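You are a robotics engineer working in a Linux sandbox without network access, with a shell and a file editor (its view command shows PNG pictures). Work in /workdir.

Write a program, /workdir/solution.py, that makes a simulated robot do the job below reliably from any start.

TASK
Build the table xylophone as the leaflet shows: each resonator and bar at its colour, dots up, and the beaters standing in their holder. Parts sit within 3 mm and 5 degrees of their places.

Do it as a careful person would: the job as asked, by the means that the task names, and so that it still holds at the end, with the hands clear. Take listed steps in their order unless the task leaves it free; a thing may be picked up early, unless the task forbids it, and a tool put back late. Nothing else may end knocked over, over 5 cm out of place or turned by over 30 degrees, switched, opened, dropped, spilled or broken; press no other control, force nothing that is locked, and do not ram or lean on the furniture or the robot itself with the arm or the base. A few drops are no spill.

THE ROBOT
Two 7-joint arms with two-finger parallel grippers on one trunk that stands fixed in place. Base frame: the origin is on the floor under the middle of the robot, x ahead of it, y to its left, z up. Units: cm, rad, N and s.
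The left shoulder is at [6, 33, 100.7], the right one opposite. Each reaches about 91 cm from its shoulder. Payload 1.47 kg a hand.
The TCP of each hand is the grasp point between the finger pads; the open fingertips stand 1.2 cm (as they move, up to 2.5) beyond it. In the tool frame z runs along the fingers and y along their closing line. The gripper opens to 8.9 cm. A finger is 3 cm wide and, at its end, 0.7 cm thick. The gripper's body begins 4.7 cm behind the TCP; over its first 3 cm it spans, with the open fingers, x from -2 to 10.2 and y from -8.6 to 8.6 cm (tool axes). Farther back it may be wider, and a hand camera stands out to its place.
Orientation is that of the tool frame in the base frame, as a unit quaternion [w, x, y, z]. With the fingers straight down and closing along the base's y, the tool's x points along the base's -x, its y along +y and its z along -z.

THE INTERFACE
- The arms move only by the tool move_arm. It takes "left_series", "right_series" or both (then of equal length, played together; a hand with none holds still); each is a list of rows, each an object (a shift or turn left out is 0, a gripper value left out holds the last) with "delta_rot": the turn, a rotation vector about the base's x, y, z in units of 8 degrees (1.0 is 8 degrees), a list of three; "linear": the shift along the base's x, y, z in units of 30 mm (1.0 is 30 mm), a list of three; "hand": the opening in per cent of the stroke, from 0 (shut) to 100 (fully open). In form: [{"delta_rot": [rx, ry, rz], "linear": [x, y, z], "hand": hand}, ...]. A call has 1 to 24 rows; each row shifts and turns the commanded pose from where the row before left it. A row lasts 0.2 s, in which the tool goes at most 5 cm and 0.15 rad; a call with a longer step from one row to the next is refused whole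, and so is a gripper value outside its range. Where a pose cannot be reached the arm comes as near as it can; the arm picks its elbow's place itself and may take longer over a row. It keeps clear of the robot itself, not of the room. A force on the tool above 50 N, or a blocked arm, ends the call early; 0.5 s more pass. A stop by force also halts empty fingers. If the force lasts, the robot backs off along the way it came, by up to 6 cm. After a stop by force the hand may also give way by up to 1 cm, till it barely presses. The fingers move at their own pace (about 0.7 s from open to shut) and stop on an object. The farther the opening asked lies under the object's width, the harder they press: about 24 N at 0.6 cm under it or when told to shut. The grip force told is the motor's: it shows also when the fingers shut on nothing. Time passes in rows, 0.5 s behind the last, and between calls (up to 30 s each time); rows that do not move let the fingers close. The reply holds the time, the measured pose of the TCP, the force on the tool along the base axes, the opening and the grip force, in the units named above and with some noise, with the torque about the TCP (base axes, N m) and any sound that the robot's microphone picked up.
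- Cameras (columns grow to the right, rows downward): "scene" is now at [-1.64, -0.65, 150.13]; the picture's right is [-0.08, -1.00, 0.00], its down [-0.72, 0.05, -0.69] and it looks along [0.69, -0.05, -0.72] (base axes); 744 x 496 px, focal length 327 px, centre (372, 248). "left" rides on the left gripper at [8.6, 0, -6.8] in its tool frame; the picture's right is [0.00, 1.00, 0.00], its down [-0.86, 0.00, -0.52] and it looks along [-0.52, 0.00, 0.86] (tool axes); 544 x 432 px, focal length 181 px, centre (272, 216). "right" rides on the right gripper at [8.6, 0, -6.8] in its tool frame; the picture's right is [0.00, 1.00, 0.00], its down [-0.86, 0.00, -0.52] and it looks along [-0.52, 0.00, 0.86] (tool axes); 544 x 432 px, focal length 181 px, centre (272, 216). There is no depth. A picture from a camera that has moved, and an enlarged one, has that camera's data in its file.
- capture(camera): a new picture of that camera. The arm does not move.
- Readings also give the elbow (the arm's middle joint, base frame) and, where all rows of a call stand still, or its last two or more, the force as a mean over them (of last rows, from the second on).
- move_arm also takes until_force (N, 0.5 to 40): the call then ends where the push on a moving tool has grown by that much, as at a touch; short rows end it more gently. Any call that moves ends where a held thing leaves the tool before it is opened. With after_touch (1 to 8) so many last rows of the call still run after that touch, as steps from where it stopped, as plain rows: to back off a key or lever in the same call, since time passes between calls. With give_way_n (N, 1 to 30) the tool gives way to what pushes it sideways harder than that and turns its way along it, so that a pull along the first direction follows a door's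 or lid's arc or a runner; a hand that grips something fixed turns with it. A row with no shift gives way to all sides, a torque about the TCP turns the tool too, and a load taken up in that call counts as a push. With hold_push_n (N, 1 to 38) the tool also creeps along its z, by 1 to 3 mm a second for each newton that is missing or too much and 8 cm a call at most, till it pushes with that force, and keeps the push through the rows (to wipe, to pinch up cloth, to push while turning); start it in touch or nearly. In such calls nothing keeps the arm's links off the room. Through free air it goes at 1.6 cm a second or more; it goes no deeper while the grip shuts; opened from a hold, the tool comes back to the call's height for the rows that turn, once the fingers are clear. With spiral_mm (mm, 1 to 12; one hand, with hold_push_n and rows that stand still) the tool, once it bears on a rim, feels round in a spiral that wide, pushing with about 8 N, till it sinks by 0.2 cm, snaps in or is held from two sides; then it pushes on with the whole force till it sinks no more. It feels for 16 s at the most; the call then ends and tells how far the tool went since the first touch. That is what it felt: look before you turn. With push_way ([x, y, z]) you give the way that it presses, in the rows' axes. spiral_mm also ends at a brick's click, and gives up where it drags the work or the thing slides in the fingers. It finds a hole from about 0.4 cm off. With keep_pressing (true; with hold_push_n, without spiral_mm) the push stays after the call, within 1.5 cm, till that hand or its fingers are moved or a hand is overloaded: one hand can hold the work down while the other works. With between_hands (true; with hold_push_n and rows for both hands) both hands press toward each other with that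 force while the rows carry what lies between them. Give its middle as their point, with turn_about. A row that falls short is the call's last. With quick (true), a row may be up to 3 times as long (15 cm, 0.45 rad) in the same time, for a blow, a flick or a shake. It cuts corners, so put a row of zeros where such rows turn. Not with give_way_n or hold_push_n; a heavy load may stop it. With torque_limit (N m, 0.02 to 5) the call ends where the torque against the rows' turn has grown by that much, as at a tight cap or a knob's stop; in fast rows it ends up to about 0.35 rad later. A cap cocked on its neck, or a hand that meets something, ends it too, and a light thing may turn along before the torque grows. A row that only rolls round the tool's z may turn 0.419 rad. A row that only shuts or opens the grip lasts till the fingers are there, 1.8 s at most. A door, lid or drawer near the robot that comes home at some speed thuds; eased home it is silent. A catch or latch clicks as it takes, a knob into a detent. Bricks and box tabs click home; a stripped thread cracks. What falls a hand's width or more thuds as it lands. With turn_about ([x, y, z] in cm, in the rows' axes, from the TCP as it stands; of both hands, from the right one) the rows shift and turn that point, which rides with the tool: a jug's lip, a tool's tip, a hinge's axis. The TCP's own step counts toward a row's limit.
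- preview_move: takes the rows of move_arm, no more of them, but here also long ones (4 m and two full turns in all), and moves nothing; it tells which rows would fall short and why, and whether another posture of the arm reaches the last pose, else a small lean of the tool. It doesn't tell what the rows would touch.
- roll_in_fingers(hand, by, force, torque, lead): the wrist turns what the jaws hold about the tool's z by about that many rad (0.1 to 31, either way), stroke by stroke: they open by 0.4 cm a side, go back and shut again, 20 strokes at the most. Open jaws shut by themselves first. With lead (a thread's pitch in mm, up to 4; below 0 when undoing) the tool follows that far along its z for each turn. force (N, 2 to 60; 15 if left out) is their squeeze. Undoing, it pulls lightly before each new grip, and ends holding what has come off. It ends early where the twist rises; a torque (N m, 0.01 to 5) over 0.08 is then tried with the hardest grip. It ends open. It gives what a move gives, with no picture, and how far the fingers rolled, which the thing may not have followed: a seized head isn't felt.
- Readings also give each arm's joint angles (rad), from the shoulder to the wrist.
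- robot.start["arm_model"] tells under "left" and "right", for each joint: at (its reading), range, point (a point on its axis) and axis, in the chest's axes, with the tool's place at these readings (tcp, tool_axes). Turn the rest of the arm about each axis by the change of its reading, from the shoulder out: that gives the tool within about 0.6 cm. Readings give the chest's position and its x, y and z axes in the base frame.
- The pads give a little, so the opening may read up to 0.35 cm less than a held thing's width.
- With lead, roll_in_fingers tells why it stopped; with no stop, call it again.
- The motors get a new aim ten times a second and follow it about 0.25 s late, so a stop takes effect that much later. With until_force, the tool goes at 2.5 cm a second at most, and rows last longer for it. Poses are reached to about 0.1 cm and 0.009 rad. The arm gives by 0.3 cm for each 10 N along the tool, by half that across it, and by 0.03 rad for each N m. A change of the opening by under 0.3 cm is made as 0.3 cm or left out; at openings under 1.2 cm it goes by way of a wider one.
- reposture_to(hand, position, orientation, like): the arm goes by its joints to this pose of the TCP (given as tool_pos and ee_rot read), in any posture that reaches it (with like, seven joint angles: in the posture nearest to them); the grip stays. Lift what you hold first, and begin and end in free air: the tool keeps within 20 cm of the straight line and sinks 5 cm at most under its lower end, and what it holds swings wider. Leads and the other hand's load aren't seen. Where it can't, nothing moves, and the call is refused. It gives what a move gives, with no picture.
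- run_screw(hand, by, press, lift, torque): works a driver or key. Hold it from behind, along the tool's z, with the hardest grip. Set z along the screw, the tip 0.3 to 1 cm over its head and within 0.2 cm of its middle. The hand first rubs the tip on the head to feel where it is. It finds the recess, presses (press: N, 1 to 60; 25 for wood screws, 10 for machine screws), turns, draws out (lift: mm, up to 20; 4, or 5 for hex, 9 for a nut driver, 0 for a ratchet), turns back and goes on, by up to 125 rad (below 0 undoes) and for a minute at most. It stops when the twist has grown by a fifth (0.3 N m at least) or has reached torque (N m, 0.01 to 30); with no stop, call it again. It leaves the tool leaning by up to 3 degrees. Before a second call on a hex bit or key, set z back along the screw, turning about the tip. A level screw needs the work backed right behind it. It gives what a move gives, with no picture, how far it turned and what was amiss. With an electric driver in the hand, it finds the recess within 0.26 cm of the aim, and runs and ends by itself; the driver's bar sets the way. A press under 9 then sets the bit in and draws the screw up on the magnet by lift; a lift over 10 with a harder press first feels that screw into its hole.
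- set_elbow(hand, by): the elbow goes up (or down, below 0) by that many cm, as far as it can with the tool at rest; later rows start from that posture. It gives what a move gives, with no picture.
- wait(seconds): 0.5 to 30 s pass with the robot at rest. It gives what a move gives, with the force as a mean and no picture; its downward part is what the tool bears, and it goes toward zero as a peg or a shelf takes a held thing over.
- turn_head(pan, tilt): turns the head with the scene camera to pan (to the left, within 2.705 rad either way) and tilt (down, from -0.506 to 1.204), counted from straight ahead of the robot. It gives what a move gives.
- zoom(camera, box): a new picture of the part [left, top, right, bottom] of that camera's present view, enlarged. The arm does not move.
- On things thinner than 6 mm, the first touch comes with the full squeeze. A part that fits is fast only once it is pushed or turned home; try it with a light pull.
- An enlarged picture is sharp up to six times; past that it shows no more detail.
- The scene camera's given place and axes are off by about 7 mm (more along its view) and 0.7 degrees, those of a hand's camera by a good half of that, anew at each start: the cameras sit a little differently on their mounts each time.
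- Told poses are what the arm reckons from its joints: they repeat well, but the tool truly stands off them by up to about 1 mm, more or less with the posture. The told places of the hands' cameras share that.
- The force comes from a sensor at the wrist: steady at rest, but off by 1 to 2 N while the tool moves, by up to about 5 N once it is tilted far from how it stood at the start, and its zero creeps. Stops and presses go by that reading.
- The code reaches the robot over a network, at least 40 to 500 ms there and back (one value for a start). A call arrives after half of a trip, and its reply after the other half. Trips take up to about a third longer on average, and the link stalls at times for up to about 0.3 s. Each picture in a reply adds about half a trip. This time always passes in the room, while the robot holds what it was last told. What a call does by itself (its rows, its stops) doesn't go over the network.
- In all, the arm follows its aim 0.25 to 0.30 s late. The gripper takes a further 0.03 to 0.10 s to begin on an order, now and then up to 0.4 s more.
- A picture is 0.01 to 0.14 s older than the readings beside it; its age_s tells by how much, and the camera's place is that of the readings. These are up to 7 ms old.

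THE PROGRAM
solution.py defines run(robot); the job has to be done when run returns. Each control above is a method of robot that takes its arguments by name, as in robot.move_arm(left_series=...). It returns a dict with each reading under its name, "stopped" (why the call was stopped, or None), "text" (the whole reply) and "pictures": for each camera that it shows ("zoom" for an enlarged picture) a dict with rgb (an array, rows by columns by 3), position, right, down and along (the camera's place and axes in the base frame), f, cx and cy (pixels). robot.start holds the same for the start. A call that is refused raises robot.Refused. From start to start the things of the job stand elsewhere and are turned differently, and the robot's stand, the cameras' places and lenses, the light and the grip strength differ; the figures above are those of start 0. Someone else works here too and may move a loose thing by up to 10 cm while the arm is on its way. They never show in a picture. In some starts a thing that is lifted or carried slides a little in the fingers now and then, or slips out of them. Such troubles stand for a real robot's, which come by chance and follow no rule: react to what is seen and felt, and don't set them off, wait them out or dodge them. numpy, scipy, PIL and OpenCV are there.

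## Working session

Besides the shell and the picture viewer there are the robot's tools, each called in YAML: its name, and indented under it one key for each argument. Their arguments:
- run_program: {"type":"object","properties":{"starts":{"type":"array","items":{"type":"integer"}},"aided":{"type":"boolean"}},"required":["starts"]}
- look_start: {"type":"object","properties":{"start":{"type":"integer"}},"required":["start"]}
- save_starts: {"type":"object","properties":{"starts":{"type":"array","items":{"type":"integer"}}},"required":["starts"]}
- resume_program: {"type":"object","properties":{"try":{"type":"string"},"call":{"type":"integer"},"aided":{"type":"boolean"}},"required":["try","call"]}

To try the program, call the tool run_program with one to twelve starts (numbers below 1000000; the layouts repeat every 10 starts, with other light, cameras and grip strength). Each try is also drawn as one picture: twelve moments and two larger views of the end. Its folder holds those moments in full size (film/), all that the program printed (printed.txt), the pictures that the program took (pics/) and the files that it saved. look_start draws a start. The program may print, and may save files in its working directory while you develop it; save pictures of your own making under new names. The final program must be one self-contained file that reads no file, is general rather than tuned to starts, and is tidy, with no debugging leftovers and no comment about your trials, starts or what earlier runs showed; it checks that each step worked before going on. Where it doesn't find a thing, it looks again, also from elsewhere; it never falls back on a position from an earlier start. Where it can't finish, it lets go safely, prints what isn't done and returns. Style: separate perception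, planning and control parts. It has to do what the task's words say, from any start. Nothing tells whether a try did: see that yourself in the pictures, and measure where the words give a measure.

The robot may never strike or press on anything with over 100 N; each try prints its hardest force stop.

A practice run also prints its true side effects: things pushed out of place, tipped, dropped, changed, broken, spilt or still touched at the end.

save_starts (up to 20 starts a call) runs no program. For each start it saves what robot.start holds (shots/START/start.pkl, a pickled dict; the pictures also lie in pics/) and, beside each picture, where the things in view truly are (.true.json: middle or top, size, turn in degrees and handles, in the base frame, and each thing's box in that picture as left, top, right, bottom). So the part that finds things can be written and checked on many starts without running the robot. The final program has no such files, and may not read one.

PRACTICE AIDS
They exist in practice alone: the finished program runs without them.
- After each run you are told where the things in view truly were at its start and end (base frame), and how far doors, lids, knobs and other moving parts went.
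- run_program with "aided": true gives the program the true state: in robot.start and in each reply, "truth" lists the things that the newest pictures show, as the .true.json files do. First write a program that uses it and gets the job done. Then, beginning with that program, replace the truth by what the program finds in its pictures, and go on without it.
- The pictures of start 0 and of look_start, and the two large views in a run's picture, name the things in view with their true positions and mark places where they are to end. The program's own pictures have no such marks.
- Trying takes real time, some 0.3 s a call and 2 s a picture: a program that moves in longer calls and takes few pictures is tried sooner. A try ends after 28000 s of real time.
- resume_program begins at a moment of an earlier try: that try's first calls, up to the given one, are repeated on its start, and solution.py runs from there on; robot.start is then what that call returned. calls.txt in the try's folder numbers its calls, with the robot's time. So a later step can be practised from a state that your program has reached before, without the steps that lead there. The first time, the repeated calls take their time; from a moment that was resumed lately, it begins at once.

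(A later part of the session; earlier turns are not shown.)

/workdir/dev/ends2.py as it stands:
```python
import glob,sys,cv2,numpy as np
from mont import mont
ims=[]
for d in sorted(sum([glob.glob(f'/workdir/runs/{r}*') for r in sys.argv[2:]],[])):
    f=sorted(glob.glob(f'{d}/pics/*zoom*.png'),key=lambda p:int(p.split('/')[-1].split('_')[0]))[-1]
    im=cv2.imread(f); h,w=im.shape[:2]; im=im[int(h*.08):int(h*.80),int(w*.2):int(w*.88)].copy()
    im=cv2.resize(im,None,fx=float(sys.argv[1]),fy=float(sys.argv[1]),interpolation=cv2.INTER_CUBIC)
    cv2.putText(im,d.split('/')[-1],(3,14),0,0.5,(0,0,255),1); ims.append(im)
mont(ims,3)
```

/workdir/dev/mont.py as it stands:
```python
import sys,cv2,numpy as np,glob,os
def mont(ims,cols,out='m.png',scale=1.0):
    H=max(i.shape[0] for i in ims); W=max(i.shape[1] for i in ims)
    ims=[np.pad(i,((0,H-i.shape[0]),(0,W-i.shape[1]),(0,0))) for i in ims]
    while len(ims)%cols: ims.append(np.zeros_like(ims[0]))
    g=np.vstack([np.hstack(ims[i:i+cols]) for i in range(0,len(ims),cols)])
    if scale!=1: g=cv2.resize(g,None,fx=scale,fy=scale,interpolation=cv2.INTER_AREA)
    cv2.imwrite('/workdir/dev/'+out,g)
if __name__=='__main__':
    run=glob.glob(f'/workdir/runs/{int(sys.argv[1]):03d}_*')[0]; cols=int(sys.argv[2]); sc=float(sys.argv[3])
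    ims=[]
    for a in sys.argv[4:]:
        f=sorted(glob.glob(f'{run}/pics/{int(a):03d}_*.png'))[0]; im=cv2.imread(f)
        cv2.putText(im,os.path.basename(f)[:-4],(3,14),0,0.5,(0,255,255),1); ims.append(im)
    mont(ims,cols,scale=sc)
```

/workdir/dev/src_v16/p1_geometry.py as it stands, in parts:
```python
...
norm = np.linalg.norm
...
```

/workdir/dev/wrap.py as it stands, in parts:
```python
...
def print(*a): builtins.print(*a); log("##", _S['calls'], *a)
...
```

View /workdir/dev/m.png

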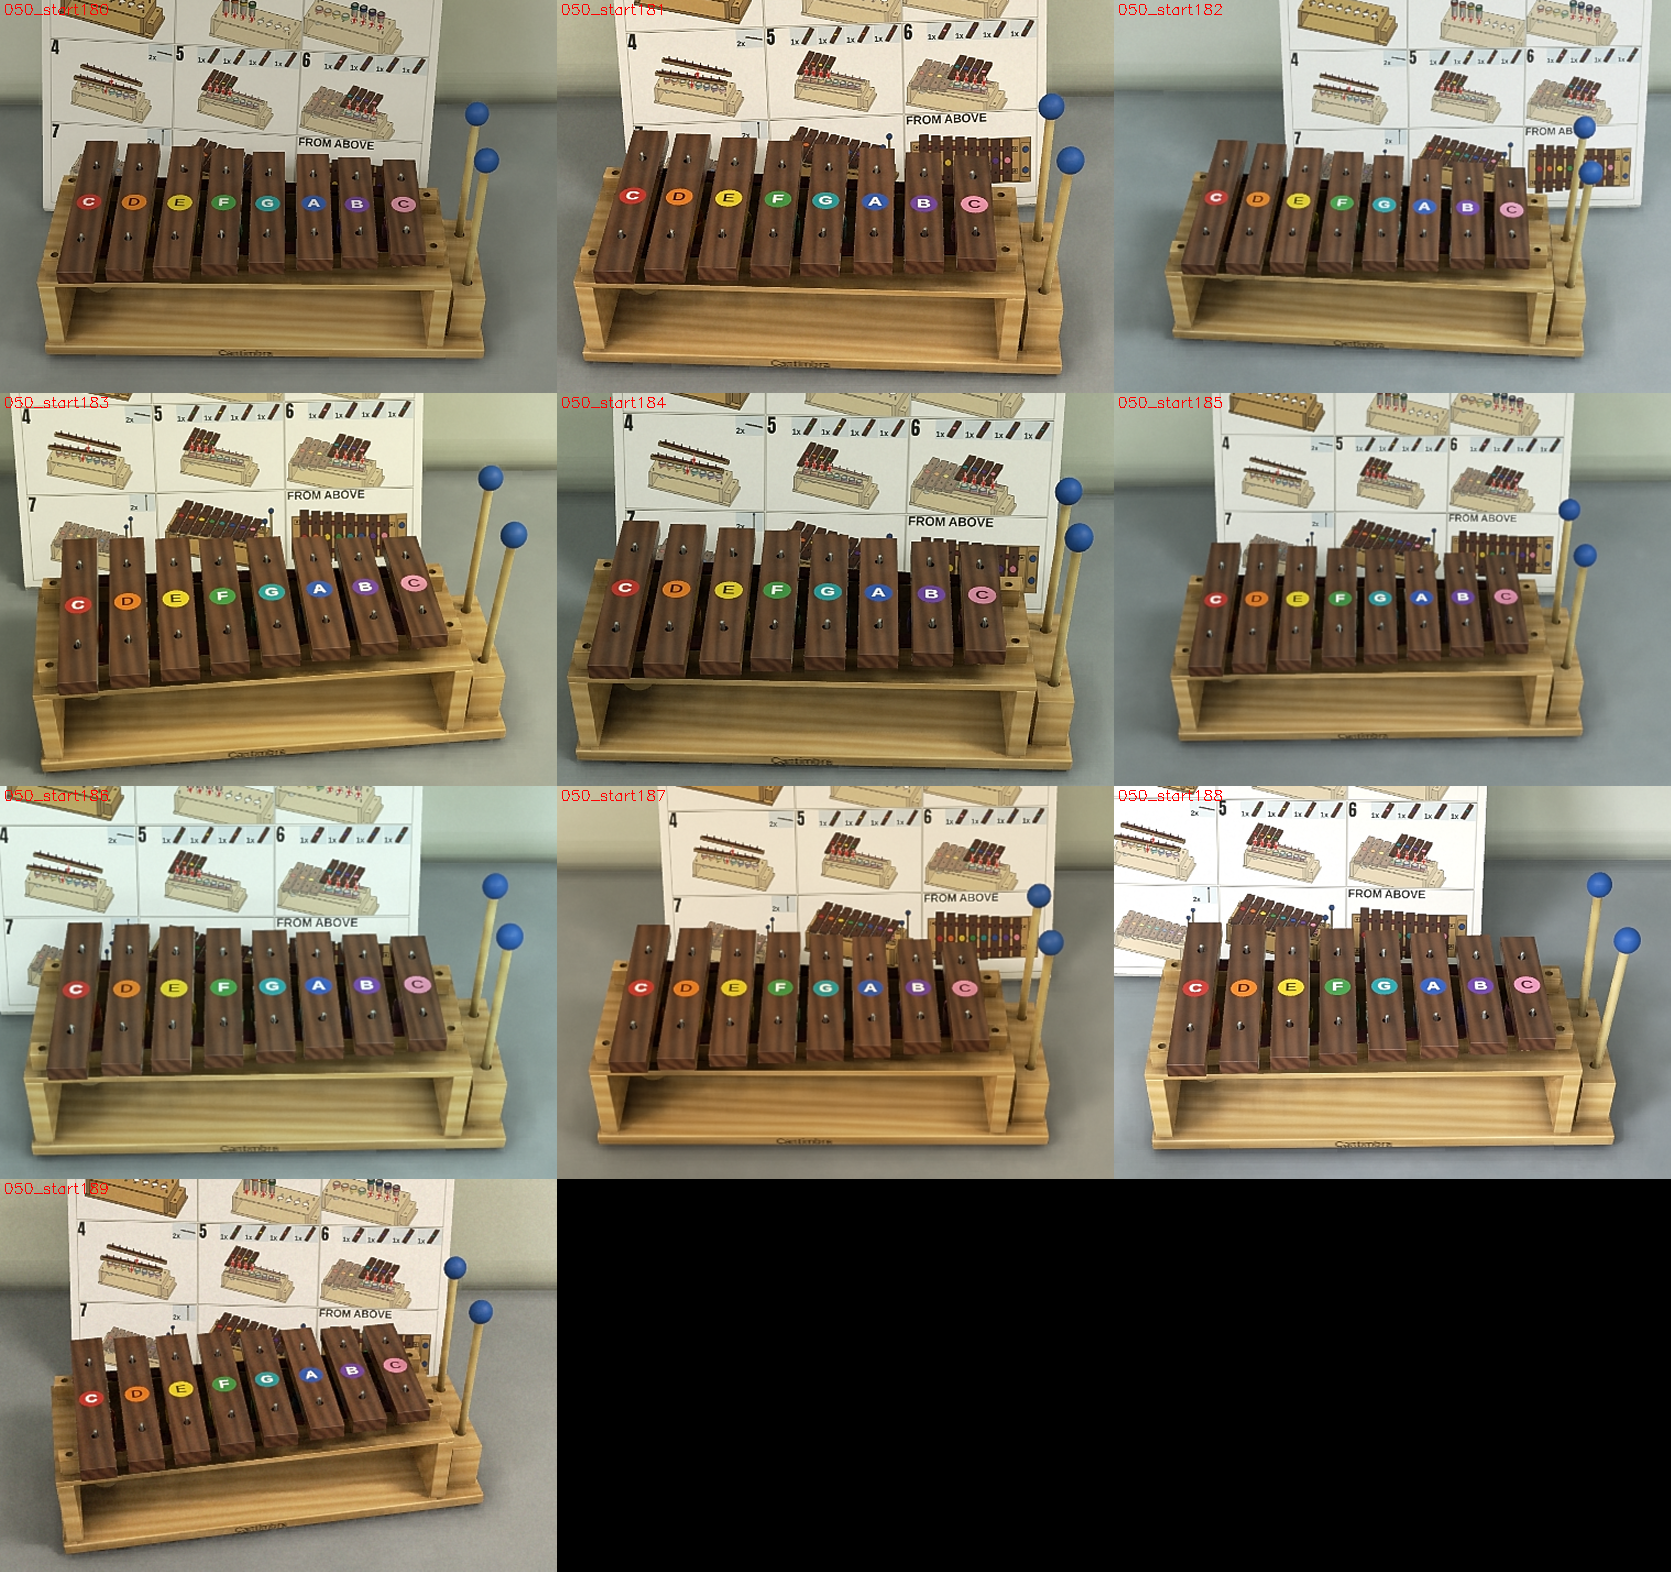

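run_program:
  starts: [190,191,192,193,194,195,196,197,198,199]

```text
start 190: the program ran to its end; ended at 1061 s after 561 calls; force stops 0; side effects: none; picture: runs/051_start190/film.png
truly, at the start (base frame, cm): xylophone frame middle [81.9, 0.4, 79.4], turned -91.0 degrees; pin rail middle [53.0, -5.2, 76.0], turned -92.0 degrees; pin rail middle [60.4, 3.5, 76.0], turned -87.0 degrees; red resonator middle [58.8, -32.7, 78.1], turned 87.0 degrees; red dot bar middle [77.4, 26.3, 74.7], turned -92.0 degrees; orange resonator middle [55.8, 32.2, 77.6], turned 85.0 degrees; orange dot bar middle [73.3, -38.4, 74.7], turned -93.0 degrees; yellow resonator middle [56.7, -43.7, 77.2], turned 75.0 degrees; yellow dot bar middle [73.2, 39.3, 74.7], turned -90.0 degrees; green resonator middle [69.9, 52.3, 77.1], turned 105.0 degrees; green dot bar middle [73.6, -25.9, 74.7], turned -95.0 degrees; teal resonator middle [60.0, -24.2, 76.7], turned 120.0 degrees; teal dot bar middle [76.2, -46.1, 74.7], turned -104.0 degrees; blue resonator middle [60.7, 40.1, 76.4], turned 91.0 degrees; blue dot bar middle [72.4, 34.0, 74.7], turned -94.0 degrees; purple resonator middle [53.5, -32.7, 76.2], turned 93.0 degrees
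truly, at the end (base frame, cm): xylophone frame middle [81.9, 0.4, 79.4], turned -91.0 degrees; pin rail middle [77.2, 2.3, 85.4], turned -88.0 degrees; pin rail middle [86.7, 2.0, 85.4], turned -94.0 degrees; red resonator middle [82.2, 17.0, 80.7], turned 110.0 degrees; red dot bar middle [82.3, 17.0, 86.2], turned -92.0 degrees; orange resonator middle [82.3, 12.7, 81.2], turned 85.0 degrees; orange dot bar middle [82.2, 12.6, 86.2], turned -91.0 degrees; yellow dot bar middle [82.1, 8.3, 86.2], turned -92.0 degrees; green resonator middle [82.1, 4.2, 81.7], turned 53.0 degrees; green dot bar middle [82.0, 4.3, 86.2], turned -91.0 degrees; teal resonator middle [82.0, 0.1, 82.1], turned 126.0 degrees; teal dot bar middle [82.0, 0.1, 86.2], turned -91.0 degrees; blue resonator middle [81.8, -4.1, 82.4], turned 57.0 degrees; blue dot bar middle [81.9, -4.2, 86.2], turned -91.0 degrees; purple resonator middle [81.8, -8.3, 82.6], turned 121.0 degrees; purple dot bar middle [81.7, -8.4, 86.2], turned -91.0 degrees
Trying again: the right arm didn't get through: stopped in row 3 (right hand): the held thing left the tool; the commanded pose is now the measured one.
The xylophone is built.

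start 191: the program ran to its end; ended at 1368 s after 791 calls; force stops 0; side effects: none; picture: runs/051_start191/film.png
truly, at the start (base frame, cm): xylophone frame middle [82.3, 0.8, 79.4], turned -92.0 degrees; pin rail middle [54.9, 1.2, 76.0], turned -88.0 degrees; pin rail middle [59.8, -0.3, 76.0], turned -93.0 degrees; red resonator middle [59.1, -32.1, 78.1], turned 69.0 degrees; red dot bar middle [74.0, 26.7, 74.7], turned -91.0 degrees; orange resonator middle [55.2, 31.7, 77.6], turned 94.0 degrees; orange dot bar middle [74.2, -38.2, 74.7], turned -98.0 degrees; yellow resonator middle [53.8, -44.4, 77.2], turned 98.0 degrees; yellow dot bar middle [75.9, 38.4, 74.7], turned -96.0 degrees; green resonator middle [58.2, 46.2, 77.1], turned 126.0 degrees; green dot bar middle [79.3, -25.8, 74.7], turned -94.0 degrees; teal resonator middle [65.1, -26.8, 76.7], turned 73.0 degrees; teal dot bar middle [76.4, -49.0, 74.7], turned -63.0 degrees; blue resonator middle [62.1, 33.8, 76.4], turned 55.0 degrees; blue dot bar middle [76.1, 32.0, 74.7], turned -90.0 degrees; purple resonator middle [57.0, -38.5, 76.2], turned 109.0 degrees
truly, at the end (base frame, cm): xylophone frame middle [82.3, 0.8, 79.4], turned -92.0 degrees; pin rail middle [87.1, 2.4, 85.4], turned -95.0 degrees; pin rail middle [77.6, 2.9, 85.4], turned -89.0 degrees; red resonator middle [83.0, 17.3, 80.7], turned 90.0 degrees; red dot bar middle [82.9, 17.4, 86.2], turned -93.0 degrees; orange resonator middle [82.8, 13.0, 81.2], turned 107.0 degrees; orange dot bar middle [82.8, 13.3, 86.2], turned -93.0 degrees; yellow resonator middle [82.6, 9.0, 81.6], turned 138.0 degrees; yellow dot bar middle [82.6, 9.1, 86.2], turned -93.0 degrees; green resonator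 middle [82.4, 4.8, 81.7], turned 92.0 degrees; green dot bar middle [82.4, 4.9, 86.2], turned -93.0 degrees; teal resonator middle [82.3, 0.6, 82.1], turned 98.0 degrees; teal dot bar middle [82.2, 0.7, 86.2], turned -93.0 degrees; blue resonator middle [82.1, -3.6, 82.4], turned 34.0 degrees; blue dot bar middle [82.1, -3.5, 86.2], turned -93.0 degrees; purple dot bar middle [81.9, -7.8, 86.2], turned -93.0 degrees
Trying again: the left arm didn't get through: stopped in row 5 (left hand): the held thing left the tool; the commanded pose is now the measured one.
Trying again: the left arm didn't get through: stopped in row 4 (left hand): the held thing left the tool; the commanded pose is now the measured one.
Trying again: the right arm didn't get through: stopped in row 3 (right hand): the held thing left the tool; the commanded pose is now the measured one.
Trying again: the right arm didn't get through: stopped in row 6 (right hand): the held thing left the tool; the commanded pose is now the measured one.
Trying again: the right arm didn't get through: stopped in row 6 (right hand): the held thing left the tool; the commanded pose is now the measured one.
Trying again: the left arm didn't get through: stopped in row 5 (left hand): the held thing left the tool; the commanded pose is now the measured one.
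Trying again: the purple bar isn't in the fingers as it was.
The xylophone is built.

start 192: the program ran to its end; ended at 958 s after 515 calls; force stops 0; side effects: none; picture: runs/051_start192/film.png
truly, at the start (base frame, cm): xylophone frame middle [77.9, 1.2, 79.4], turned -93.0 degrees; pin rail middle [51.8, -0.8, 76.0], turned -90.0 degrees; pin rail middle [60.6, 1.9, 76.0], turned -92.0 degrees; red resonator middle [57.0, -31.4, 78.1], turned 95.0 degrees; red dot bar middle [73.2, 27.0, 74.7], turned -91.0 degrees; orange resonator middle [54.1, 32.4, 77.6], turned 88.0 degrees; orange dot bar middle [74.2, -39.1, 74.7], turned -92.0 degrees; yellow resonator middle [55.2, -46.1, 77.2], turned 82.0 degrees; yellow dot bar middle [76.0, 38.5, 74.7], turned -86.0 degrees; green resonator middle [54.3, 46.0, 77.1], turned 54.0 degrees; green dot bar middle [75.8, -26.2, 74.7], turned -89.0 degrees; teal resonator middle [57.4, -19.9, 76.7], turned 94.0 degrees; teal dot bar middle [78.0, -49.0, 74.7], turned -121.0 degrees; blue resonator middle [60.9, 37.5, 76.4], turned 93.0 degrees; blue dot bar middle [76.7, 32.6, 74.7], turned -87.0 degrees; purple resonator middle [59.0, -38.6, 76.2], turned 76.0 degrees
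truly, at the end (base frame, cm): xylophone frame middle [77.9, 1.2, 79.4], turned -93.0 degrees; pin rail middle [73.3, 3.2, 85.4], turned -90.0 degrees; pin rail middle [82.7, 2.7, 85.4], turned -96.0 degrees; red resonator middle [78.9, 17.5, 80.7], turned 116.0 degrees; red dot bar middle [78.9, 17.6, 86.2], turned -93.0 degrees; orange resonator middle [78.7, 13.4, 81.2], turned 88.0 degrees; orange dot bar middle [78.7, 13.5, 86.2], turned -94.0 degrees; yellow resonator middle [78.4, 9.3, 81.6], turned 124.0 degrees; yellow dot bar middle [78.4, 9.3, 86.2], turned -93.0 degrees; green resonator middle [78.2, 5.1, 81.7], turned 15.0 degrees; green dot bar middle [78.1, 5.0, 86.2], turned -93.0 degrees; teal resonator middle [77.9, 0.8, 82.1], turned 100.0 degrees; teal dot bar middle [78.0, 0.8, 86.2], turned -93.0 degrees; blue resonator middle [77.7, -3.3, 82.4], turned 63.0 degrees; blue dot bar middle [77.7, -3.2, 86.2], turned -93.0 degrees; purple dot bar middle [77.4, -7.4, 86.2], turned -93.0 degrees
The xylophone is built.

start 193: the program ran to its end; ended at 1060 s after 552 calls; force stops 0; side effects: none; picture: runs/051_start193/film.png
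truly, at the start (base frame, cm): xylophone frame middle [78.9, -0.8, 79.4], turned -85.0 degrees; pin rail middle [56.2, 0.0, 76.0], turned -89.0 degrees; pin rail middle [60.4, 0.0, 76.0], turned -88.0 degrees; red resonator middle [57.8, -32.7, 78.1], turned 76.0 degrees; red dot bar middle [73.1, 26.6, 74.7], turned -94.0 degrees; orange resonator middle [67.0, 33.4, 77.6], turned 94.0 degrees; orange dot bar middle [77.6, -38.9, 74.7], turned -91.0 degrees; yellow resonator middle [60.1, -48.2, 77.2], turned 114.0 degrees; yellow dot bar middle [72.7, 38.3, 74.7], turned -90.0 degrees; green resonator middle [53.2, 36.8, 77.1], turned 102.0 degrees; green dot bar middle [75.0, -26.4, 74.7], turned -86.0 degrees; teal resonator middle [61.3, -26.3, 76.7], turned 101.0 degrees; teal dot bar middle [75.9, -45.0, 74.7], turned -96.0 degrees; blue resonator middle [57.7, 42.7, 76.4], turned 73.0 degrees; blue dot bar middle [83.5, 33.0, 74.7], turned -89.0 degrees; purple resonator middle [61.8, -39.7, 76.2], turned 61.0 degrees
truly, at the end (base frame, cm): xylophone frame middle [78.9, -0.8, 79.4], turned -85.0 degrees; pin rail middle [74.0, 0.6, 85.4], turned -82.0 degrees; pin rail middle [83.5, 1.4, 85.4], turned -88.0 degrees; red resonator middle [77.5, 15.7, 80.7], turned 101.0 degrees; red dot bar middle [77.4, 15.6, 86.2], turned -85.0 degrees; orange resonator middle [77.9, 11.4, 81.2], turned 64.0 degrees; orange dot bar middle [77.8, 11.5, 86.2], turned -85.0 degrees; yellow resonator middle [78.3, 7.2, 81.6], turned 166.0 degrees; yellow dot bar middle [78.2, 7.4, 86.2], turned -85.0 degrees; green resonator middle [78.5, 3.0, 81.7], turned 72.0 degrees; green dot bar middle [78.5, 3.1, 86.2], turned -85.0 degrees; teal resonator middle [78.9, -1.1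, 82.1], turned 112.0 degrees; teal dot bar middle [79.0, -1.1, 86.2], turned -85.0 degrees; blue resonator middle [79.3, -5.3, 82.4], turned 27.0 degrees; blue dot bar middle [79.3, -5.2, 86.2], turned -85.0 degrees; purple resonator middle [79.6, -9.4, 82.6], turned 100.0 degrees
Trying again: the right arm didn't get through: stopped in row 3 (right hand): the held thing left the tool; the commanded pose is now the measured one.
The xylophone is built.

start 194: the program ran to its end; ended at 980 s after 519 calls; force stops 0; side effects: none; picture: runs/051_start194/film.png
truly, at the start (base frame, cm): xylophone frame middle [83.5, 0.1, 79.4], turned -91.0 degrees; pin rail middle [54.2, -10.5, 76.0], turned -89.0 degrees; pin rail middle [60.0, 0.9, 76.0], turned -87.0 degrees; red resonator middle [57.8, -32.8, 78.1], turned 89.0 degrees; red dot bar middle [75.1, 25.9, 74.7], turned -92.0 degrees; orange resonator middle [52.7, 26.6, 77.6], turned 96.0 degrees; orange dot bar middle [73.1, -39.0, 74.7], turned -87.0 degrees; yellow resonator middle [53.3, -45.1, 77.2], turned 85.0 degrees; yellow dot bar middle [79.2, 39.0, 74.7], turned -90.0 degrees; green resonator middle [53.0, 40.9, 77.1], turned 95.0 degrees; green dot bar middle [73.2, -26.6, 74.7], turned -93.0 degrees; teal resonator middle [59.6, -22.0, 76.7], turned 102.0 degrees; teal dot bar middle [70.7, -47.4, 74.7], turned -75.0 degrees; blue resonator middle [60.4, 33.9, 76.4], turned 74.0 degrees; blue dot bar middle [73.1, 31.4, 74.7], turned -92.0 degrees; purple resonator middle [58.7, -42.3, 76.2], turned 83.0 degrees
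truly, at the end (base frame, cm): xylophone frame middle [83.5, 0.1, 79.4], turned -91.0 degrees; pin rail middle [88.2, 1.8, 85.4], turned -94.0 degrees; pin rail middle [78.7, 2.0, 85.4], turned -88.0 degrees; red resonator middle [83.8, 16.6, 80.7], turned 111.0 degrees; red dot bar middle [83.8, 16.7, 86.2], turned -91.0 degrees; orange resonator middle [83.8, 12.5, 81.2], turned 96.0 degrees; orange dot bar middle [83.7, 12.4, 86.2], turned -91.0 degrees; yellow resonator middle [83.6, 8.3, 81.6], turned 126.0 degrees; yellow dot bar middle [83.6, 8.2, 86.2], turned -91.0 degrees; green resonator middle [83.6, 4.0, 81.7], turned 81.0 degrees; green dot bar middle [83.5, 4.0, 86.2], turned -90.0 degrees; teal resonator middle [83.4, -0.2, 82.1], turned 121.0 degrees; teal dot bar middle [83.6, -0.2, 86.2], turned -92.0 degrees; blue resonator middle [83.4, -4.3, 82.4], turned 43.0 degrees; blue dot bar middle [83.4, -4.3, 86.2], turned -91.0 degrees; purple dot bar middle [83.3, -8.4, 86.2], turned -91.0 degrees
The xylophone is built.

start 195: the program ran to its end; ended at 925 s after 532 calls; force stops 0; side effects: none; picture: runs/051_start195/film.png
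truly, at the start (base frame, cm): xylophone frame middle [77.4, -0.8, 79.4], turned -90.0 degrees; pin rail middle [55.1, -0.6, 76.0], turned -87.0 degrees; pin rail middle [61.6, 0.5, 76.0], turned -90.0 degrees; red resonator middle [53.3, -28.4, 78.1], turned 100.0 degrees; red dot bar middle [78.0, 26.3, 74.7], turned -94.0 degrees; orange resonator middle [62.2, 31.6, 77.6], turned 84.0 degrees; orange dot bar middle [77.4, -37.1, 74.7], turned -91.0 degrees; yellow resonator middle [58.5, -48.9, 77.2], turned 89.0 degrees; yellow dot bar middle [82.0, 38.3, 74.7], turned -97.0 degrees; green resonator middle [57.0, 49.1, 77.1], turned 63.0 degrees; green dot bar middle [74.4, -25.9, 74.7], turned -88.0 degrees; teal resonator middle [63.0, -32.6, 76.7], turned 114.0 degrees; teal dot bar middle [73.4, -47.0, 74.7], turned -102.0 degrees; blue resonator middle [53.0, 29.6, 76.4], turned 85.0 degrees; blue dot bar middle [77.4, 32.0, 74.7], turned -90.0 degrees; purple resonator middle [56.0, -38.2, 76.2], turned 90.0 degrees
truly, at the end (base frame, cm): xylophone frame middle [77.4, -0.8, 79.4], turned -90.0 degrees; pin rail middle [82.1, 1.1, 85.4], turned -93.0 degrees; pin rail middle [72.6, 1.1, 85.4], turned -87.0 degrees; red resonator middle [77.2, 15.8, 80.7], turned 124.0 degrees; red dot bar middle [77.3, 15.9, 86.2], turned -89.0 degrees; orange resonator middle [77.3, 11.5, 81.2], turned 59.0 degrees; orange dot bar middle [77.3, 11.6, 86.2], turned -90.0 degrees; yellow resonator middle [77.3, 7.3, 81.6], turned 140.0 degrees; yellow dot bar middle [77.3, 7.5, 86.2], turned -90.0 degrees; green resonator middle [77.4, 3.1, 81.7], turned 15.0 degrees; green dot bar middle [77.4, 3.3, 86.2], turned -90.0 degrees; teal resonator middle [77.4, -0.9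, 82.1], turned 142.0 degrees; teal dot bar middle [77.4, -0.9, 86.2], turned -90.0 degrees; blue resonator middle [77.4, -5.2, 82.4], turned 82.0 degrees; blue dot bar middle [77.5, -5.1, 86.2], turned -90.0 degrees; purple dot bar middle [77.5, -9.3, 86.2], turned -90.0 degrees
The xylophone is built.

start 196: the program ran to its end; ended at 846 s after 535 calls; force stops 0; side effects: none; picture: runs/051_start196/film.png
truly, at the start (base frame, cm): xylophone frame middle [78.8, -0.6, 79.4], turned -88.0 degrees; pin rail middle [56.4, 2.7, 76.0], turned -89.0 degrees; pin rail middle [61.3, -0.1, 76.0], turned -91.0 degrees; red resonator middle [56.9, -31.1, 78.1], turned 91.0 degrees; red dot bar middle [75.8, 27.1, 74.7], turned -88.0 degrees; orange resonator middle [60.2, 31.4, 77.6], turned 93.0 degrees; orange dot bar middle [76.6, -38.6, 74.7], turned -90.0 degrees; yellow resonator middle [71.1, -53.0, 77.2], turned 75.0 degrees; yellow dot bar middle [75.8, 38.1, 74.7], turned -82.0 degrees; green resonator middle [58.8, 44.5, 77.1], turned 100.0 degrees; green dot bar middle [78.0, -26.4, 74.7], turned -93.0 degrees; teal resonator middle [56.2, -20.4, 76.7], turned 108.0 degrees; teal dot bar middle [77.8, -44.7, 74.7], turned -84.0 degrees; blue resonator middle [61.3, 39.1, 76.4], turned 85.0 degrees; blue dot bar middle [75.0, 32.1, 74.7], turned -90.0 degrees; purple resonator middle [65.1, -45.1, 76.2], turned 78.0 degrees
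truly, at the end (base frame, cm): xylophone frame middle [78.8, -0.6, 79.4], turned -88.0 degrees; pin rail middle [74.0, 1.0, 85.4], turned -85.0 degrees; pin rail middle [83.5, 1.4, 85.4], turned -91.0 degrees; red resonator middle [78.3, 16.1, 80.7], turned 115.0 degrees; red dot bar middle [78.2, 16.0, 86.2], turned -88.0 degrees; orange resonator middle [78.4, 11.7, 81.2], turned 89.0 degrees; orange dot bar middle [78.4, 11.8, 86.2], turned -87.0 degrees; yellow resonator middle [78.5, 7.6, 81.6], turned 104.0 degrees; yellow dot bar middle [78.6, 7.6, 86.2], turned -89.0 degrees; green dot bar middle [78.7, 3.3, 86.2], turned -88.0 degrees; teal dot bar middle [78.8, -0.8, 86.2], turned -88.0 degrees; blue resonator middle [78.9, -5.1, 82.4], turned 51.0 degrees; blue dot bar middle [78.9, -5.0, 86.2], turned -88.0 degrees; purple resonator middle [79.0, -9.2, 82.6], turned 123.0 degrees; purple dot bar middle [79.0, -9.3, 86.2], turned -87.0 degrees; pink resonator middle [79.1, -13.4, 82.8], turned 75.0 degrees
Trying again: the right arm didn't get through: stopped in row 1 (right hand): the held thing left the tool; the commanded pose is now the measured one.
The xylophone is built.

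start 197: the program ran to its end; ended at 917 s after 503 calls; force stops 0; side effects: none; picture: runs/051_start197/film.png
truly, at the start (base frame, cm): xylophone frame middle [78.7, 1.0, 79.4], turned -90.0 degrees; pin rail middle [52.2, -3.0, 76.0], turned -89.0 degrees; pin rail middle [58.3, -0.3, 76.0], turned -94.0 degrees; red resonator middle [58.2, -32.8, 78.1], turned 84.0 degrees; red dot bar middle [74.6, 26.3, 74.7], turned -92.0 degrees; orange resonator middle [55.6, 33.0, 77.6], turned 81.0 degrees; orange dot bar middle [77.3, -38.5, 74.7], turned -96.0 degrees; yellow resonator middle [54.7, -44.7, 77.2], turned 96.0 degrees; yellow dot bar middle [71.6, 38.4, 74.7], turned -99.0 degrees; green resonator middle [57.0, 45.4, 77.1], turned 65.0 degrees; green dot bar middle [73.2, -25.8, 74.7], turned -87.0 degrees; teal resonator middle [60.6, -25.0, 76.7], turned 83.0 degrees; teal dot bar middle [74.3, -49.0, 74.7], turned -82.0 degrees; blue resonator middle [58.1, 39.0, 76.4], turned 115.0 degrees; blue dot bar middle [75.0, 32.1, 74.7], turned -90.0 degrees; purple resonator middle [64.1, -39.4, 76.2], turned 87.0 degrees
truly, at the end (base frame, cm): xylophone frame middle [78.7, 1.0, 79.4], turned -90.0 degrees; pin rail middle [83.4, 2.7, 85.4], turned -93.0 degrees; pin rail middle [73.9, 2.8, 85.4], turned -87.0 degrees; red resonator middle [78.8, 17.6, 80.7], turned 108.0 degrees; red dot bar middle [78.7, 17.6, 86.2], turned -91.0 degrees; orange resonator middle [78.7, 13.3, 81.2], turned 66.0 degrees; orange dot bar middle [78.6, 13.4, 86.2], turned -91.0 degrees; yellow resonator middle [78.8, 9.2, 81.6], turned 137.0 degrees; yellow dot bar middle [78.7, 9.0, 86.2], turned -91.0 degrees; green resonator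 middle [78.7, 5.0, 81.7], turned 27.0 degrees; green dot bar middle [78.7, 4.9, 86.2], turned -91.0 degrees; teal resonator middle [78.8, 0.7, 82.1], turned 82.0 degrees; teal dot bar middle [78.6, 0.7, 86.2], turned -91.0 degrees; blue resonator middle [78.8, -3.5, 82.4], turned 80.0 degrees; blue dot bar middle [78.8, -3.4, 86.2], turned -91.0 degrees; purple dot bar middle [78.7, -7.6, 86.2], turned -91.0 degrees
The xylophone is built.

start 198: the program ran to its end; ended at 964 s after 515 calls; force stops 0; side effects: none; picture: runs/051_start198/film.png
truly, at the start (base frame, cm): xylophone frame middle [78.0, -1.1, 79.4], turned -89.0 degrees; pin rail middle [54.9, 1.4, 76.0], turned -92.0 degrees; pin rail middle [60.0, -0.5, 76.0], turned -91.0 degrees; red resonator middle [56.2, -31.4, 78.1], turned 79.0 degrees; red dot bar middle [73.1, 27.0, 74.7], turned -92.0 degrees; orange resonator middle [61.4, 33.0, 77.6], turned 81.0 degrees; orange dot bar middle [72.9, -37.9, 74.7], turned -96.0 degrees; yellow resonator middle [66.4, -44.3, 77.2], turned 70.0 degrees; yellow dot bar middle [75.1, 38.2, 74.7], turned -89.0 degrees; green resonator middle [55.0, 45.6, 77.1], turned 92.0 degrees; green dot bar middle [70.7, -26.6, 74.7], turned -88.0 degrees; teal resonator middle [53.4, -23.9, 76.7], turned 82.0 degrees; teal dot bar middle [82.1, -48.4, 74.7], turned -92.0 degrees; blue resonator middle [53.5, 34.7, 76.4], turned 102.0 degrees; blue dot bar middle [75.0, 32.1, 74.7], turned -90.0 degrees; purple resonator middle [57.5, -43.3, 76.2], turned 113.0 degrees
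truly, at the end (base frame, cm): xylophone frame middle [78.0, -1.1, 79.4], turned -89.0 degrees; pin rail middle [82.7, 0.9, 85.4], turned -92.0 degrees; pin rail middle [73.2, 0.7, 85.4], turned -86.0 degrees; red resonator middle [77.6, 15.4, 80.7], turned 92.0 degrees; red dot bar middle [77.7, 15.6, 86.2], turned -89.0 degrees; orange resonator middle [77.7, 11.1, 81.2], turned 65.0 degrees; orange dot bar middle [77.7, 11.3, 86.2], turned -89.0 degrees; yellow resonator middle [77.8, 7.0, 81.6], turned 112.0 degrees; yellow dot bar middle [77.8, 7.2, 86.2], turned -89.0 degrees; green resonator middle [77.9, 2.8, 81.7], turned 44.0 degrees; green dot bar middle [77.9, 3.0, 86.2], turned -89.0 degrees; teal resonator middle [77.9, -1.3, 82.1], turned 102.0 degrees; teal dot bar middle [78.0, -1.3, 86.2], turned -88.0 degrees; blue resonator middle [78.0, -5.5, 82.4], turned 111.0 degrees; blue dot bar middle [78.0, -5.4, 86.2], turned -89.0 degrees; purple resonator middle [78.1, -9.7, 82.6], turned 140.0 degrees
The xylophone is built.

start 199: the program ran to its end; ended at 998 s after 572 calls; force stops 0; side effects: none; picture: runs/051_start199/film.png
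truly, at the start (base frame, cm): xylophone frame middle [82.7, 0.5, 79.4], turned -80.0 degrees; pin rail middle [53.9, 0.5, 76.0], turned -83.0 degrees; pin rail middle [60.4, -3.9, 76.0], turned -91.0 degrees; red resonator middle [56.9, -31.4, 78.1], turned 105.0 degrees; red dot bar middle [75.0, 25.9, 74.7], turned -90.0 degrees; orange resonator middle [56.5, 33.0, 77.6], turned 82.0 degrees; orange dot bar middle [74.2, -38.6, 74.7], turned -85.0 degrees; yellow resonator middle [54.2, -44.7, 77.2], turned 79.0 degrees; yellow dot bar middle [76.0, 38.3, 74.7], turned -93.0 degrees; green resonator middle [63.0, 31.0, 77.1], turned 91.0 degrees; green dot bar middle [73.7, -26.1, 74.7], turned -84.0 degrees; teal resonator middle [54.5, -22.7, 76.7], turned 70.0 degrees; teal dot bar middle [73.6, -48.2, 74.7], turned -82.0 degrees; blue resonator middle [53.3, 39.3, 76.4], turned 93.0 degrees; blue dot bar middle [75.9, 32.0, 74.7], turned -86.0 degrees; purple resonator middle [53.5, -37.8, 76.2], turned 115.0 degrees
truly, at the end (base frame, cm): xylophone frame middle [82.7, 0.5, 79.4], turned -80.0 degrees; pin rail middle [77.7, 1.5, 85.4], turned -77.0 degrees; pin rail middle [87.1, 3.1, 85.4], turned -83.0 degrees; red resonator middle [79.8, 16.8, 80.7], turned 131.0 degrees; red dot bar middle [79.9, 16.9, 86.2], turned -80.0 degrees; orange dot bar middle [80.6, 12.6, 86.2], turned -80.0 degrees; yellow resonator middle [81.2, 8.5, 81.6], turned 124.0 degrees; yellow dot bar middle [81.2, 8.5, 86.2], turned -80.0 degrees; green resonator middle [82.1, 4.4, 81.7], turned 66.0 degrees; green dot bar middle [82.0, 4.3, 86.2], turned -80.0 degrees; teal resonator middle [82.7, 0.2, 82.1], turned 77.0 degrees; teal dot bar middle [82.7, 0.2, 86.2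], turned -80.0 degrees; blue resonator middle [83.4, -3.9, 82.4], turned 58.0 degrees; blue dot bar middle [83.4, -3.8, 86.2], turned -80.0 degrees; purple resonator middle [84.1, -8.0, 82.6], turned 147.0 degrees; purple dot bar middle [84.2, -7.9, 86.2], turned -80.0 degrees
Trying again: the right arm didn't get through: stopped in row 3 (right hand): the held thing left the tool; the commanded pose is now the measured one.
Trying again: the right arm didn't get through: stopped in row 4 (right hand): the held thing left the tool; the commanded pose is now the measured one.
The xylophone is built.
```

```bash
cd /workdir/dev; python3 ends2.py 1.1 051; cmp ../solution.py ../runs/051_start199/solution.py && cmp ../solution.py final_v16.py && echo same; grep -c "left the tool" ../runs/05[01]*/printed.txt; grep -h -v "left the tool\|is built" ../runs/05[01]*/printed.txt
```

```text
same
../runs/050_start180/printed.txt:0
../runs/050_start181/printed.txt:0
../runs/050_start182/printed.txt:2
../runs/050_start183/printed.txt:0
../runs/050_start184/printed.txt:0
../runs/050_start185/printed.txt:0
../runs/050_start186/printed.txt:0
../runs/050_start187/printed.txt:2
../runs/050_start188/printed.txt:0
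../runs/050_start189/printed.txt:0
../runs/051_start190/printed.txt:1
../runs/051_start191/printed.txt:6
../runs/051_start192/printed.txt:0
../runs/051_start193/printed.txt:1
../runs/051_start194/printed.txt:0
../runs/051_start195/printed.txt:0
../runs/051_start196/printed.txt:1
../runs/051_start197/printed.txt:0
../runs/051_start198/printed.txt:0
../runs/051_start199/printed.txt:2
Trying again: things aren't where they were.
Trying again: the fingers met something beside the beater 2.
Trying again: the purple bar isn't in the fingers as it was.
```

View /workdir/dev/m.png

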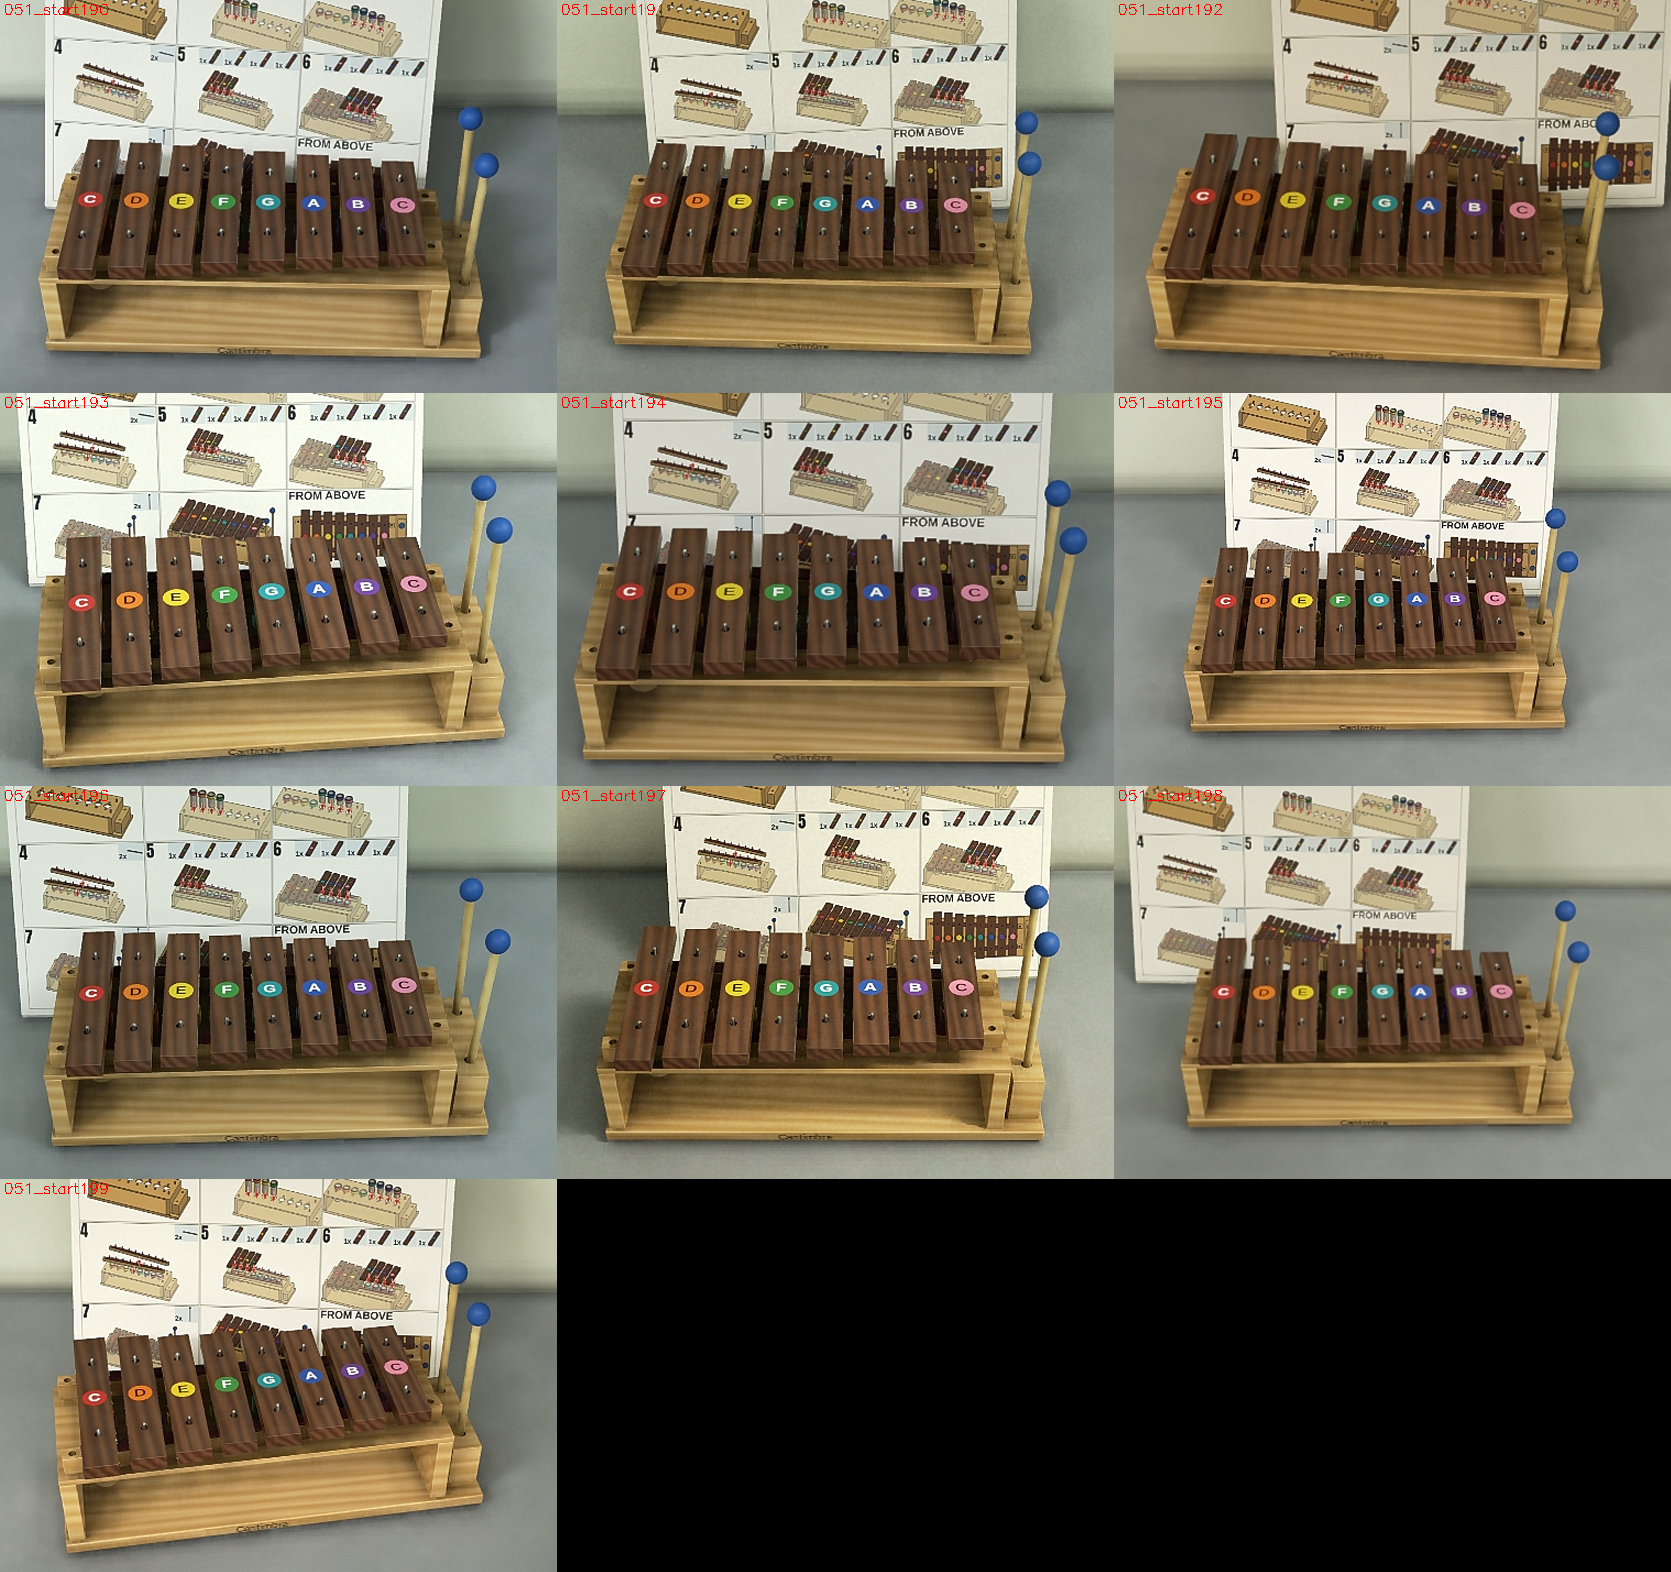

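```bash
cd /workdir/dev; cat > meas.py <<'E'
import numpy as np
# start: frame x y turn | rails | bars (red first) | resonators listed
D={
180:("81.9 .4 -91","86.7 2 77.2 2.2","82.3 16.9 82.2 12.7 82.1 8.4 82.1 4.3 81.9 .1 81.9 -4.2","82.2 16.9 82.2 12.7 82.1 8.4 82.1 4.3 81.9 .1 81.9 -4.2 81.7 -8.2"),
181:("82.3 .8 -92","87.1 2.5 77.6 2.9","83 17.4 82.9 13.3 82.6 9 82.5 4.8 82.3 .7 82.1 -3.6","83 17.4 82.8 13.1 82.6 8.9 82.5 4.7 82.3 .6 82 -3.6 81.8 -7.7"),
182:("77.9 1.1 -93","73.3 3.3 82.7 2.7","78.9 17.7 78.7 13.5 78.4 9.4 78.2 5.1 77.9 .8 77.6 -3.2 77.5 -7.5","78.9 17.6 78.6 13.4 78.5 9.3 78.2 5.1 78 .9 77.7 -3.3"),
183:("78.9 -.8 -85","74 .5 83.5 1.4","77.4 15.7 77.9 11.4 78.2 7.3 78.5 3.2 79 -1.2 79.4 -5.4 79.6 -9.5","77.6 15.7 77.7 11.5 78.5 3 79 -1 79.4 -5.3 79.7 -9.5"),
184:("83.5 .2 -91","88.2 1.9 78.7 2.1","83.8 16.8 83.6 12.6 83.5 8.2 83.5 4.2 83.4 0 83.3 -4.2","83.9 16.8 83.7 12.5 83.7 8.4 83.5 4.1 83.5 -.1 83.3 -4.4 83.2 -8.4"),
185:("77.4 -.8 -90","82.1 1 72.6 1.1","77.3 15.8 77.4 11.7 77.4 7.5 77.4 3.2 77.4 -.9 77.4 -5.1","77.3 15.7 77.4 11.4 77.3 7.4 77.5 3.2 77.3 -1.1 77.4 -5.2 77.4 -9.4"),
186:("78.8 -.6 -88","74 1.1 83.5 1.4","78.2 16.1 78.4 11.7 78.5 7.6 78.7 3.3 78.8 -.9 79 -4.9","78.3 15.9 78.5 11.7 78.5 7.6 78.6 3.4 78.8 -.8 78.8 -5 79.1 -9.2"),
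187:("78.7 1 -90","83.5 2.8 73.9 2.8","78.7 17.6 78.6 13.4 78.7 9.1 78.7 4.9 78.6 .7 78.7 -3.4","78.7 17.6 78.7 13.3 78.7 9.2 78.7 4.9 78.6 .7 78.6 -3.6 78.6 -7.7"),
188:("78 -1.1 -89","82.7 .9 73.2 .7","77.7 15.5 77.7 11.3 77.8 7.1 78 2.9 78.1 -1.2 78.1 -5.6 78.2 -9.8","77.5 15.5 77.7 11.2 77.7 7 77.9 2.8 78.1 -5.7 78.2 -9.7"),
189:("82.7 .5 -80","87.1 3.1 77.7 1.5","79.8 16.9 80.5 12.6 81.3 8.5 82 4.4 82.8 .3 83.5 -4 84.2 -8","79.8 16.6 82.1 4.3 82.8 .1 83.5 -3.9 84.2 -8.1 84.9 -12.3"),
190:("81.9 .4 -91","77.2 2.3 86.7 2","82.3 17 82.2 12.6 82.1 8.3 82 4.3 82 .1 81.9 -4.2 81.7 -8.4","82.2 17 82.3 12.7 82.1 4.2 82 .1 81.8 -4.1 81.8 -8.3"),
191:("82.3 .8 -92","87.1 2.4 77.6 2.9","82.9 17.4 82.8 13.3 82.6 9.1 82.4 4.9 82.2 .7 82.1 -3.5 81.9 -7.8","83 17.3 82.8 13 82.6 9 82.4 4.8 82.3 .6 82.1 -3.6"),
192:("77.9 1.2 -93","73.3 3.2 82.7 2.7","78.9 17.6 78.7 13.5 78.4 9.3 78.1 5 78 .8 77.7 -3.2 77.4 -7.4","78.9 17.5 78.7 13.4 78.4 9.3 78.2 5.1 77.9 .8 77.7 -3.3"),
193:("78.9 -.8 -85","74 .6 83.5 1.4","77.4 15.6 77.8 11.5 78.2 7.4 78.5 3.1 79 -1.1 79.3 -5.2","77.5 15.7 77.9 11.4 78.3 7.2 78.5 3 78.9 -1.1 79.3 -5.3 79.6 -9.4"),
194:("83.5 .1 -91","88.2 1.8 78.7 2","83.8 16.7 83.7 12.4 83.6 8.2 83.5 4 83.6 -.2 83.4 -4.3 83.3 -8.4","83.8 16.6 83.8 12.5 83.6 8.3 83.6 4 83.4 -.2 83.4 -4.3"),
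195:("77.4 -.8 -90","82.1 1.1 72.6 1.1","77.3 15.9 77.3 11.6 77.3 7.5 77.4 3.3 77.4 -.9 77.5 -5.1 77.5 -9.3","77.2 15.8 77.3 11.5 77.3 7.3 77.4 3.1 77.4 -.9 77.4 -5.2"),
196:("78.8 -.6 -88","74 1 83.5 1.4","78.2 16 78.4 11.8 78.6 7.6 78.7 3.3 78.8 -.8 78.9 -5 79 -9.3","78.3 16.1 78.4 11.7 78.5 7.6 78.9 -5.1 79 -9.2 79.1 -13.4"),
197:("78.7 1 -90","83.4 2.7 73.9 2.8","78.7 17.6 78.6 13.4 78.7 9 78.7 4.9 78.6 .7 78.8 -3.4 78.7 -7.6","78.8 17.6 78.7 13.3 78.8 9.2 78.7 5 78.8 .7 78.8 -3.5"),
198:("78 -1.1 -89","82.7 .9 73.2 .7","77.7 15.6 77.7 11.3 77.8 7.2 77.9 3 78 -1.3 78 -5.4","77.6 15.4 77.7 11.1 77.8 7 77.9 2.8 77.9 -1.3 78 -5.5 78.1 -9.7"),
199:("82.7 .5 -80","77.7 1.5 87.1 3.1","79.9 16.9 80.6 12.6 81.2 8.5 82 4.3 82.7 .2 83.4 -3.8 84.2 -7.9","79.8 16.8 81.2 8.5 82.1 4.4 82.7 .2 83.4 -3.9 84.1 -8"),
}
f=lambda s:np.array(s.split(),float)
slots=np.c_[np.zeros(8),1.8+(3.5-np.arange(8))*4.2]; rails=np.array([[4.75,1.8],[-4.75,1.8]])
for s,(F,R,B,T) in D.items():
    F=f(F)
    def err(P,N,a):
        a=np.radians(F[2]+90+a); M=np.array([[np.cos(a),-np.sin(a)],[np.sin(a),np.cos(a)]])
        L=(f(P).reshape(-1,2)-F[:2])@M
        return np.linalg.norm(L[:,None]-N,axis=2).min(1)
    a=min(np.linspace(-.5,.5,21),key=lambda a:(err(T,slots,a)**2).sum())
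    print(s,'max mm: rails %.1f bars %.1f resonators %.1f'%tuple(10*err(P,N,a).max() for P,N in((R,rails),(B,slots),(T,slots))))
E
python3 meas.py
```

```text
180 max mm: rails 1.0 bars 1.4 resonators 1.4
181 max mm: rails 1.1 bars 2.2 resonators 2.3
182 max mm: rails 1.2 bars 2.2 resonators 1.6
183 max mm: rails 0.8 bars 1.6 resonators 1.7
184 max mm: rails 0.9 bars 2.2 resonators 1.4
185 max mm: rails 1.2 bars 2.0 resonators 1.5
186 max mm: rails 0.6 bars 2.3 resonators 1.7
187 max mm: rails 0.6 bars 1.7 resonators 1.3
188 max mm: rails 1.3 bars 2.2 resonators 1.3
189 max mm: rails 0.5 bars 1.5 resonators 1.5
190 max mm: rails 0.9 bars 2.0 resonators 1.5
191 max mm: rails 1.1 bars 2.2 resonators 1.2
192 max mm: rails 0.9 bars 1.6 resonators 1.7
193 max mm: rails 0.2 bars 1.4 resonators 1.2
194 max mm: rails 0.9 bars 2.0 resonators 1.2
195 max mm: rails 1.5 bars 2.1 resonators 2.0
196 max mm: rails 0.6 bars 1.6 resonators 2.1
197 max mm: rails 1.0 bars 1.7 resonators 1.2
198 max mm: rails 1.0 bars 2.2 resonators 1.5
199 max mm: rails 0.5 bars 1.7 resonators 1.2
```

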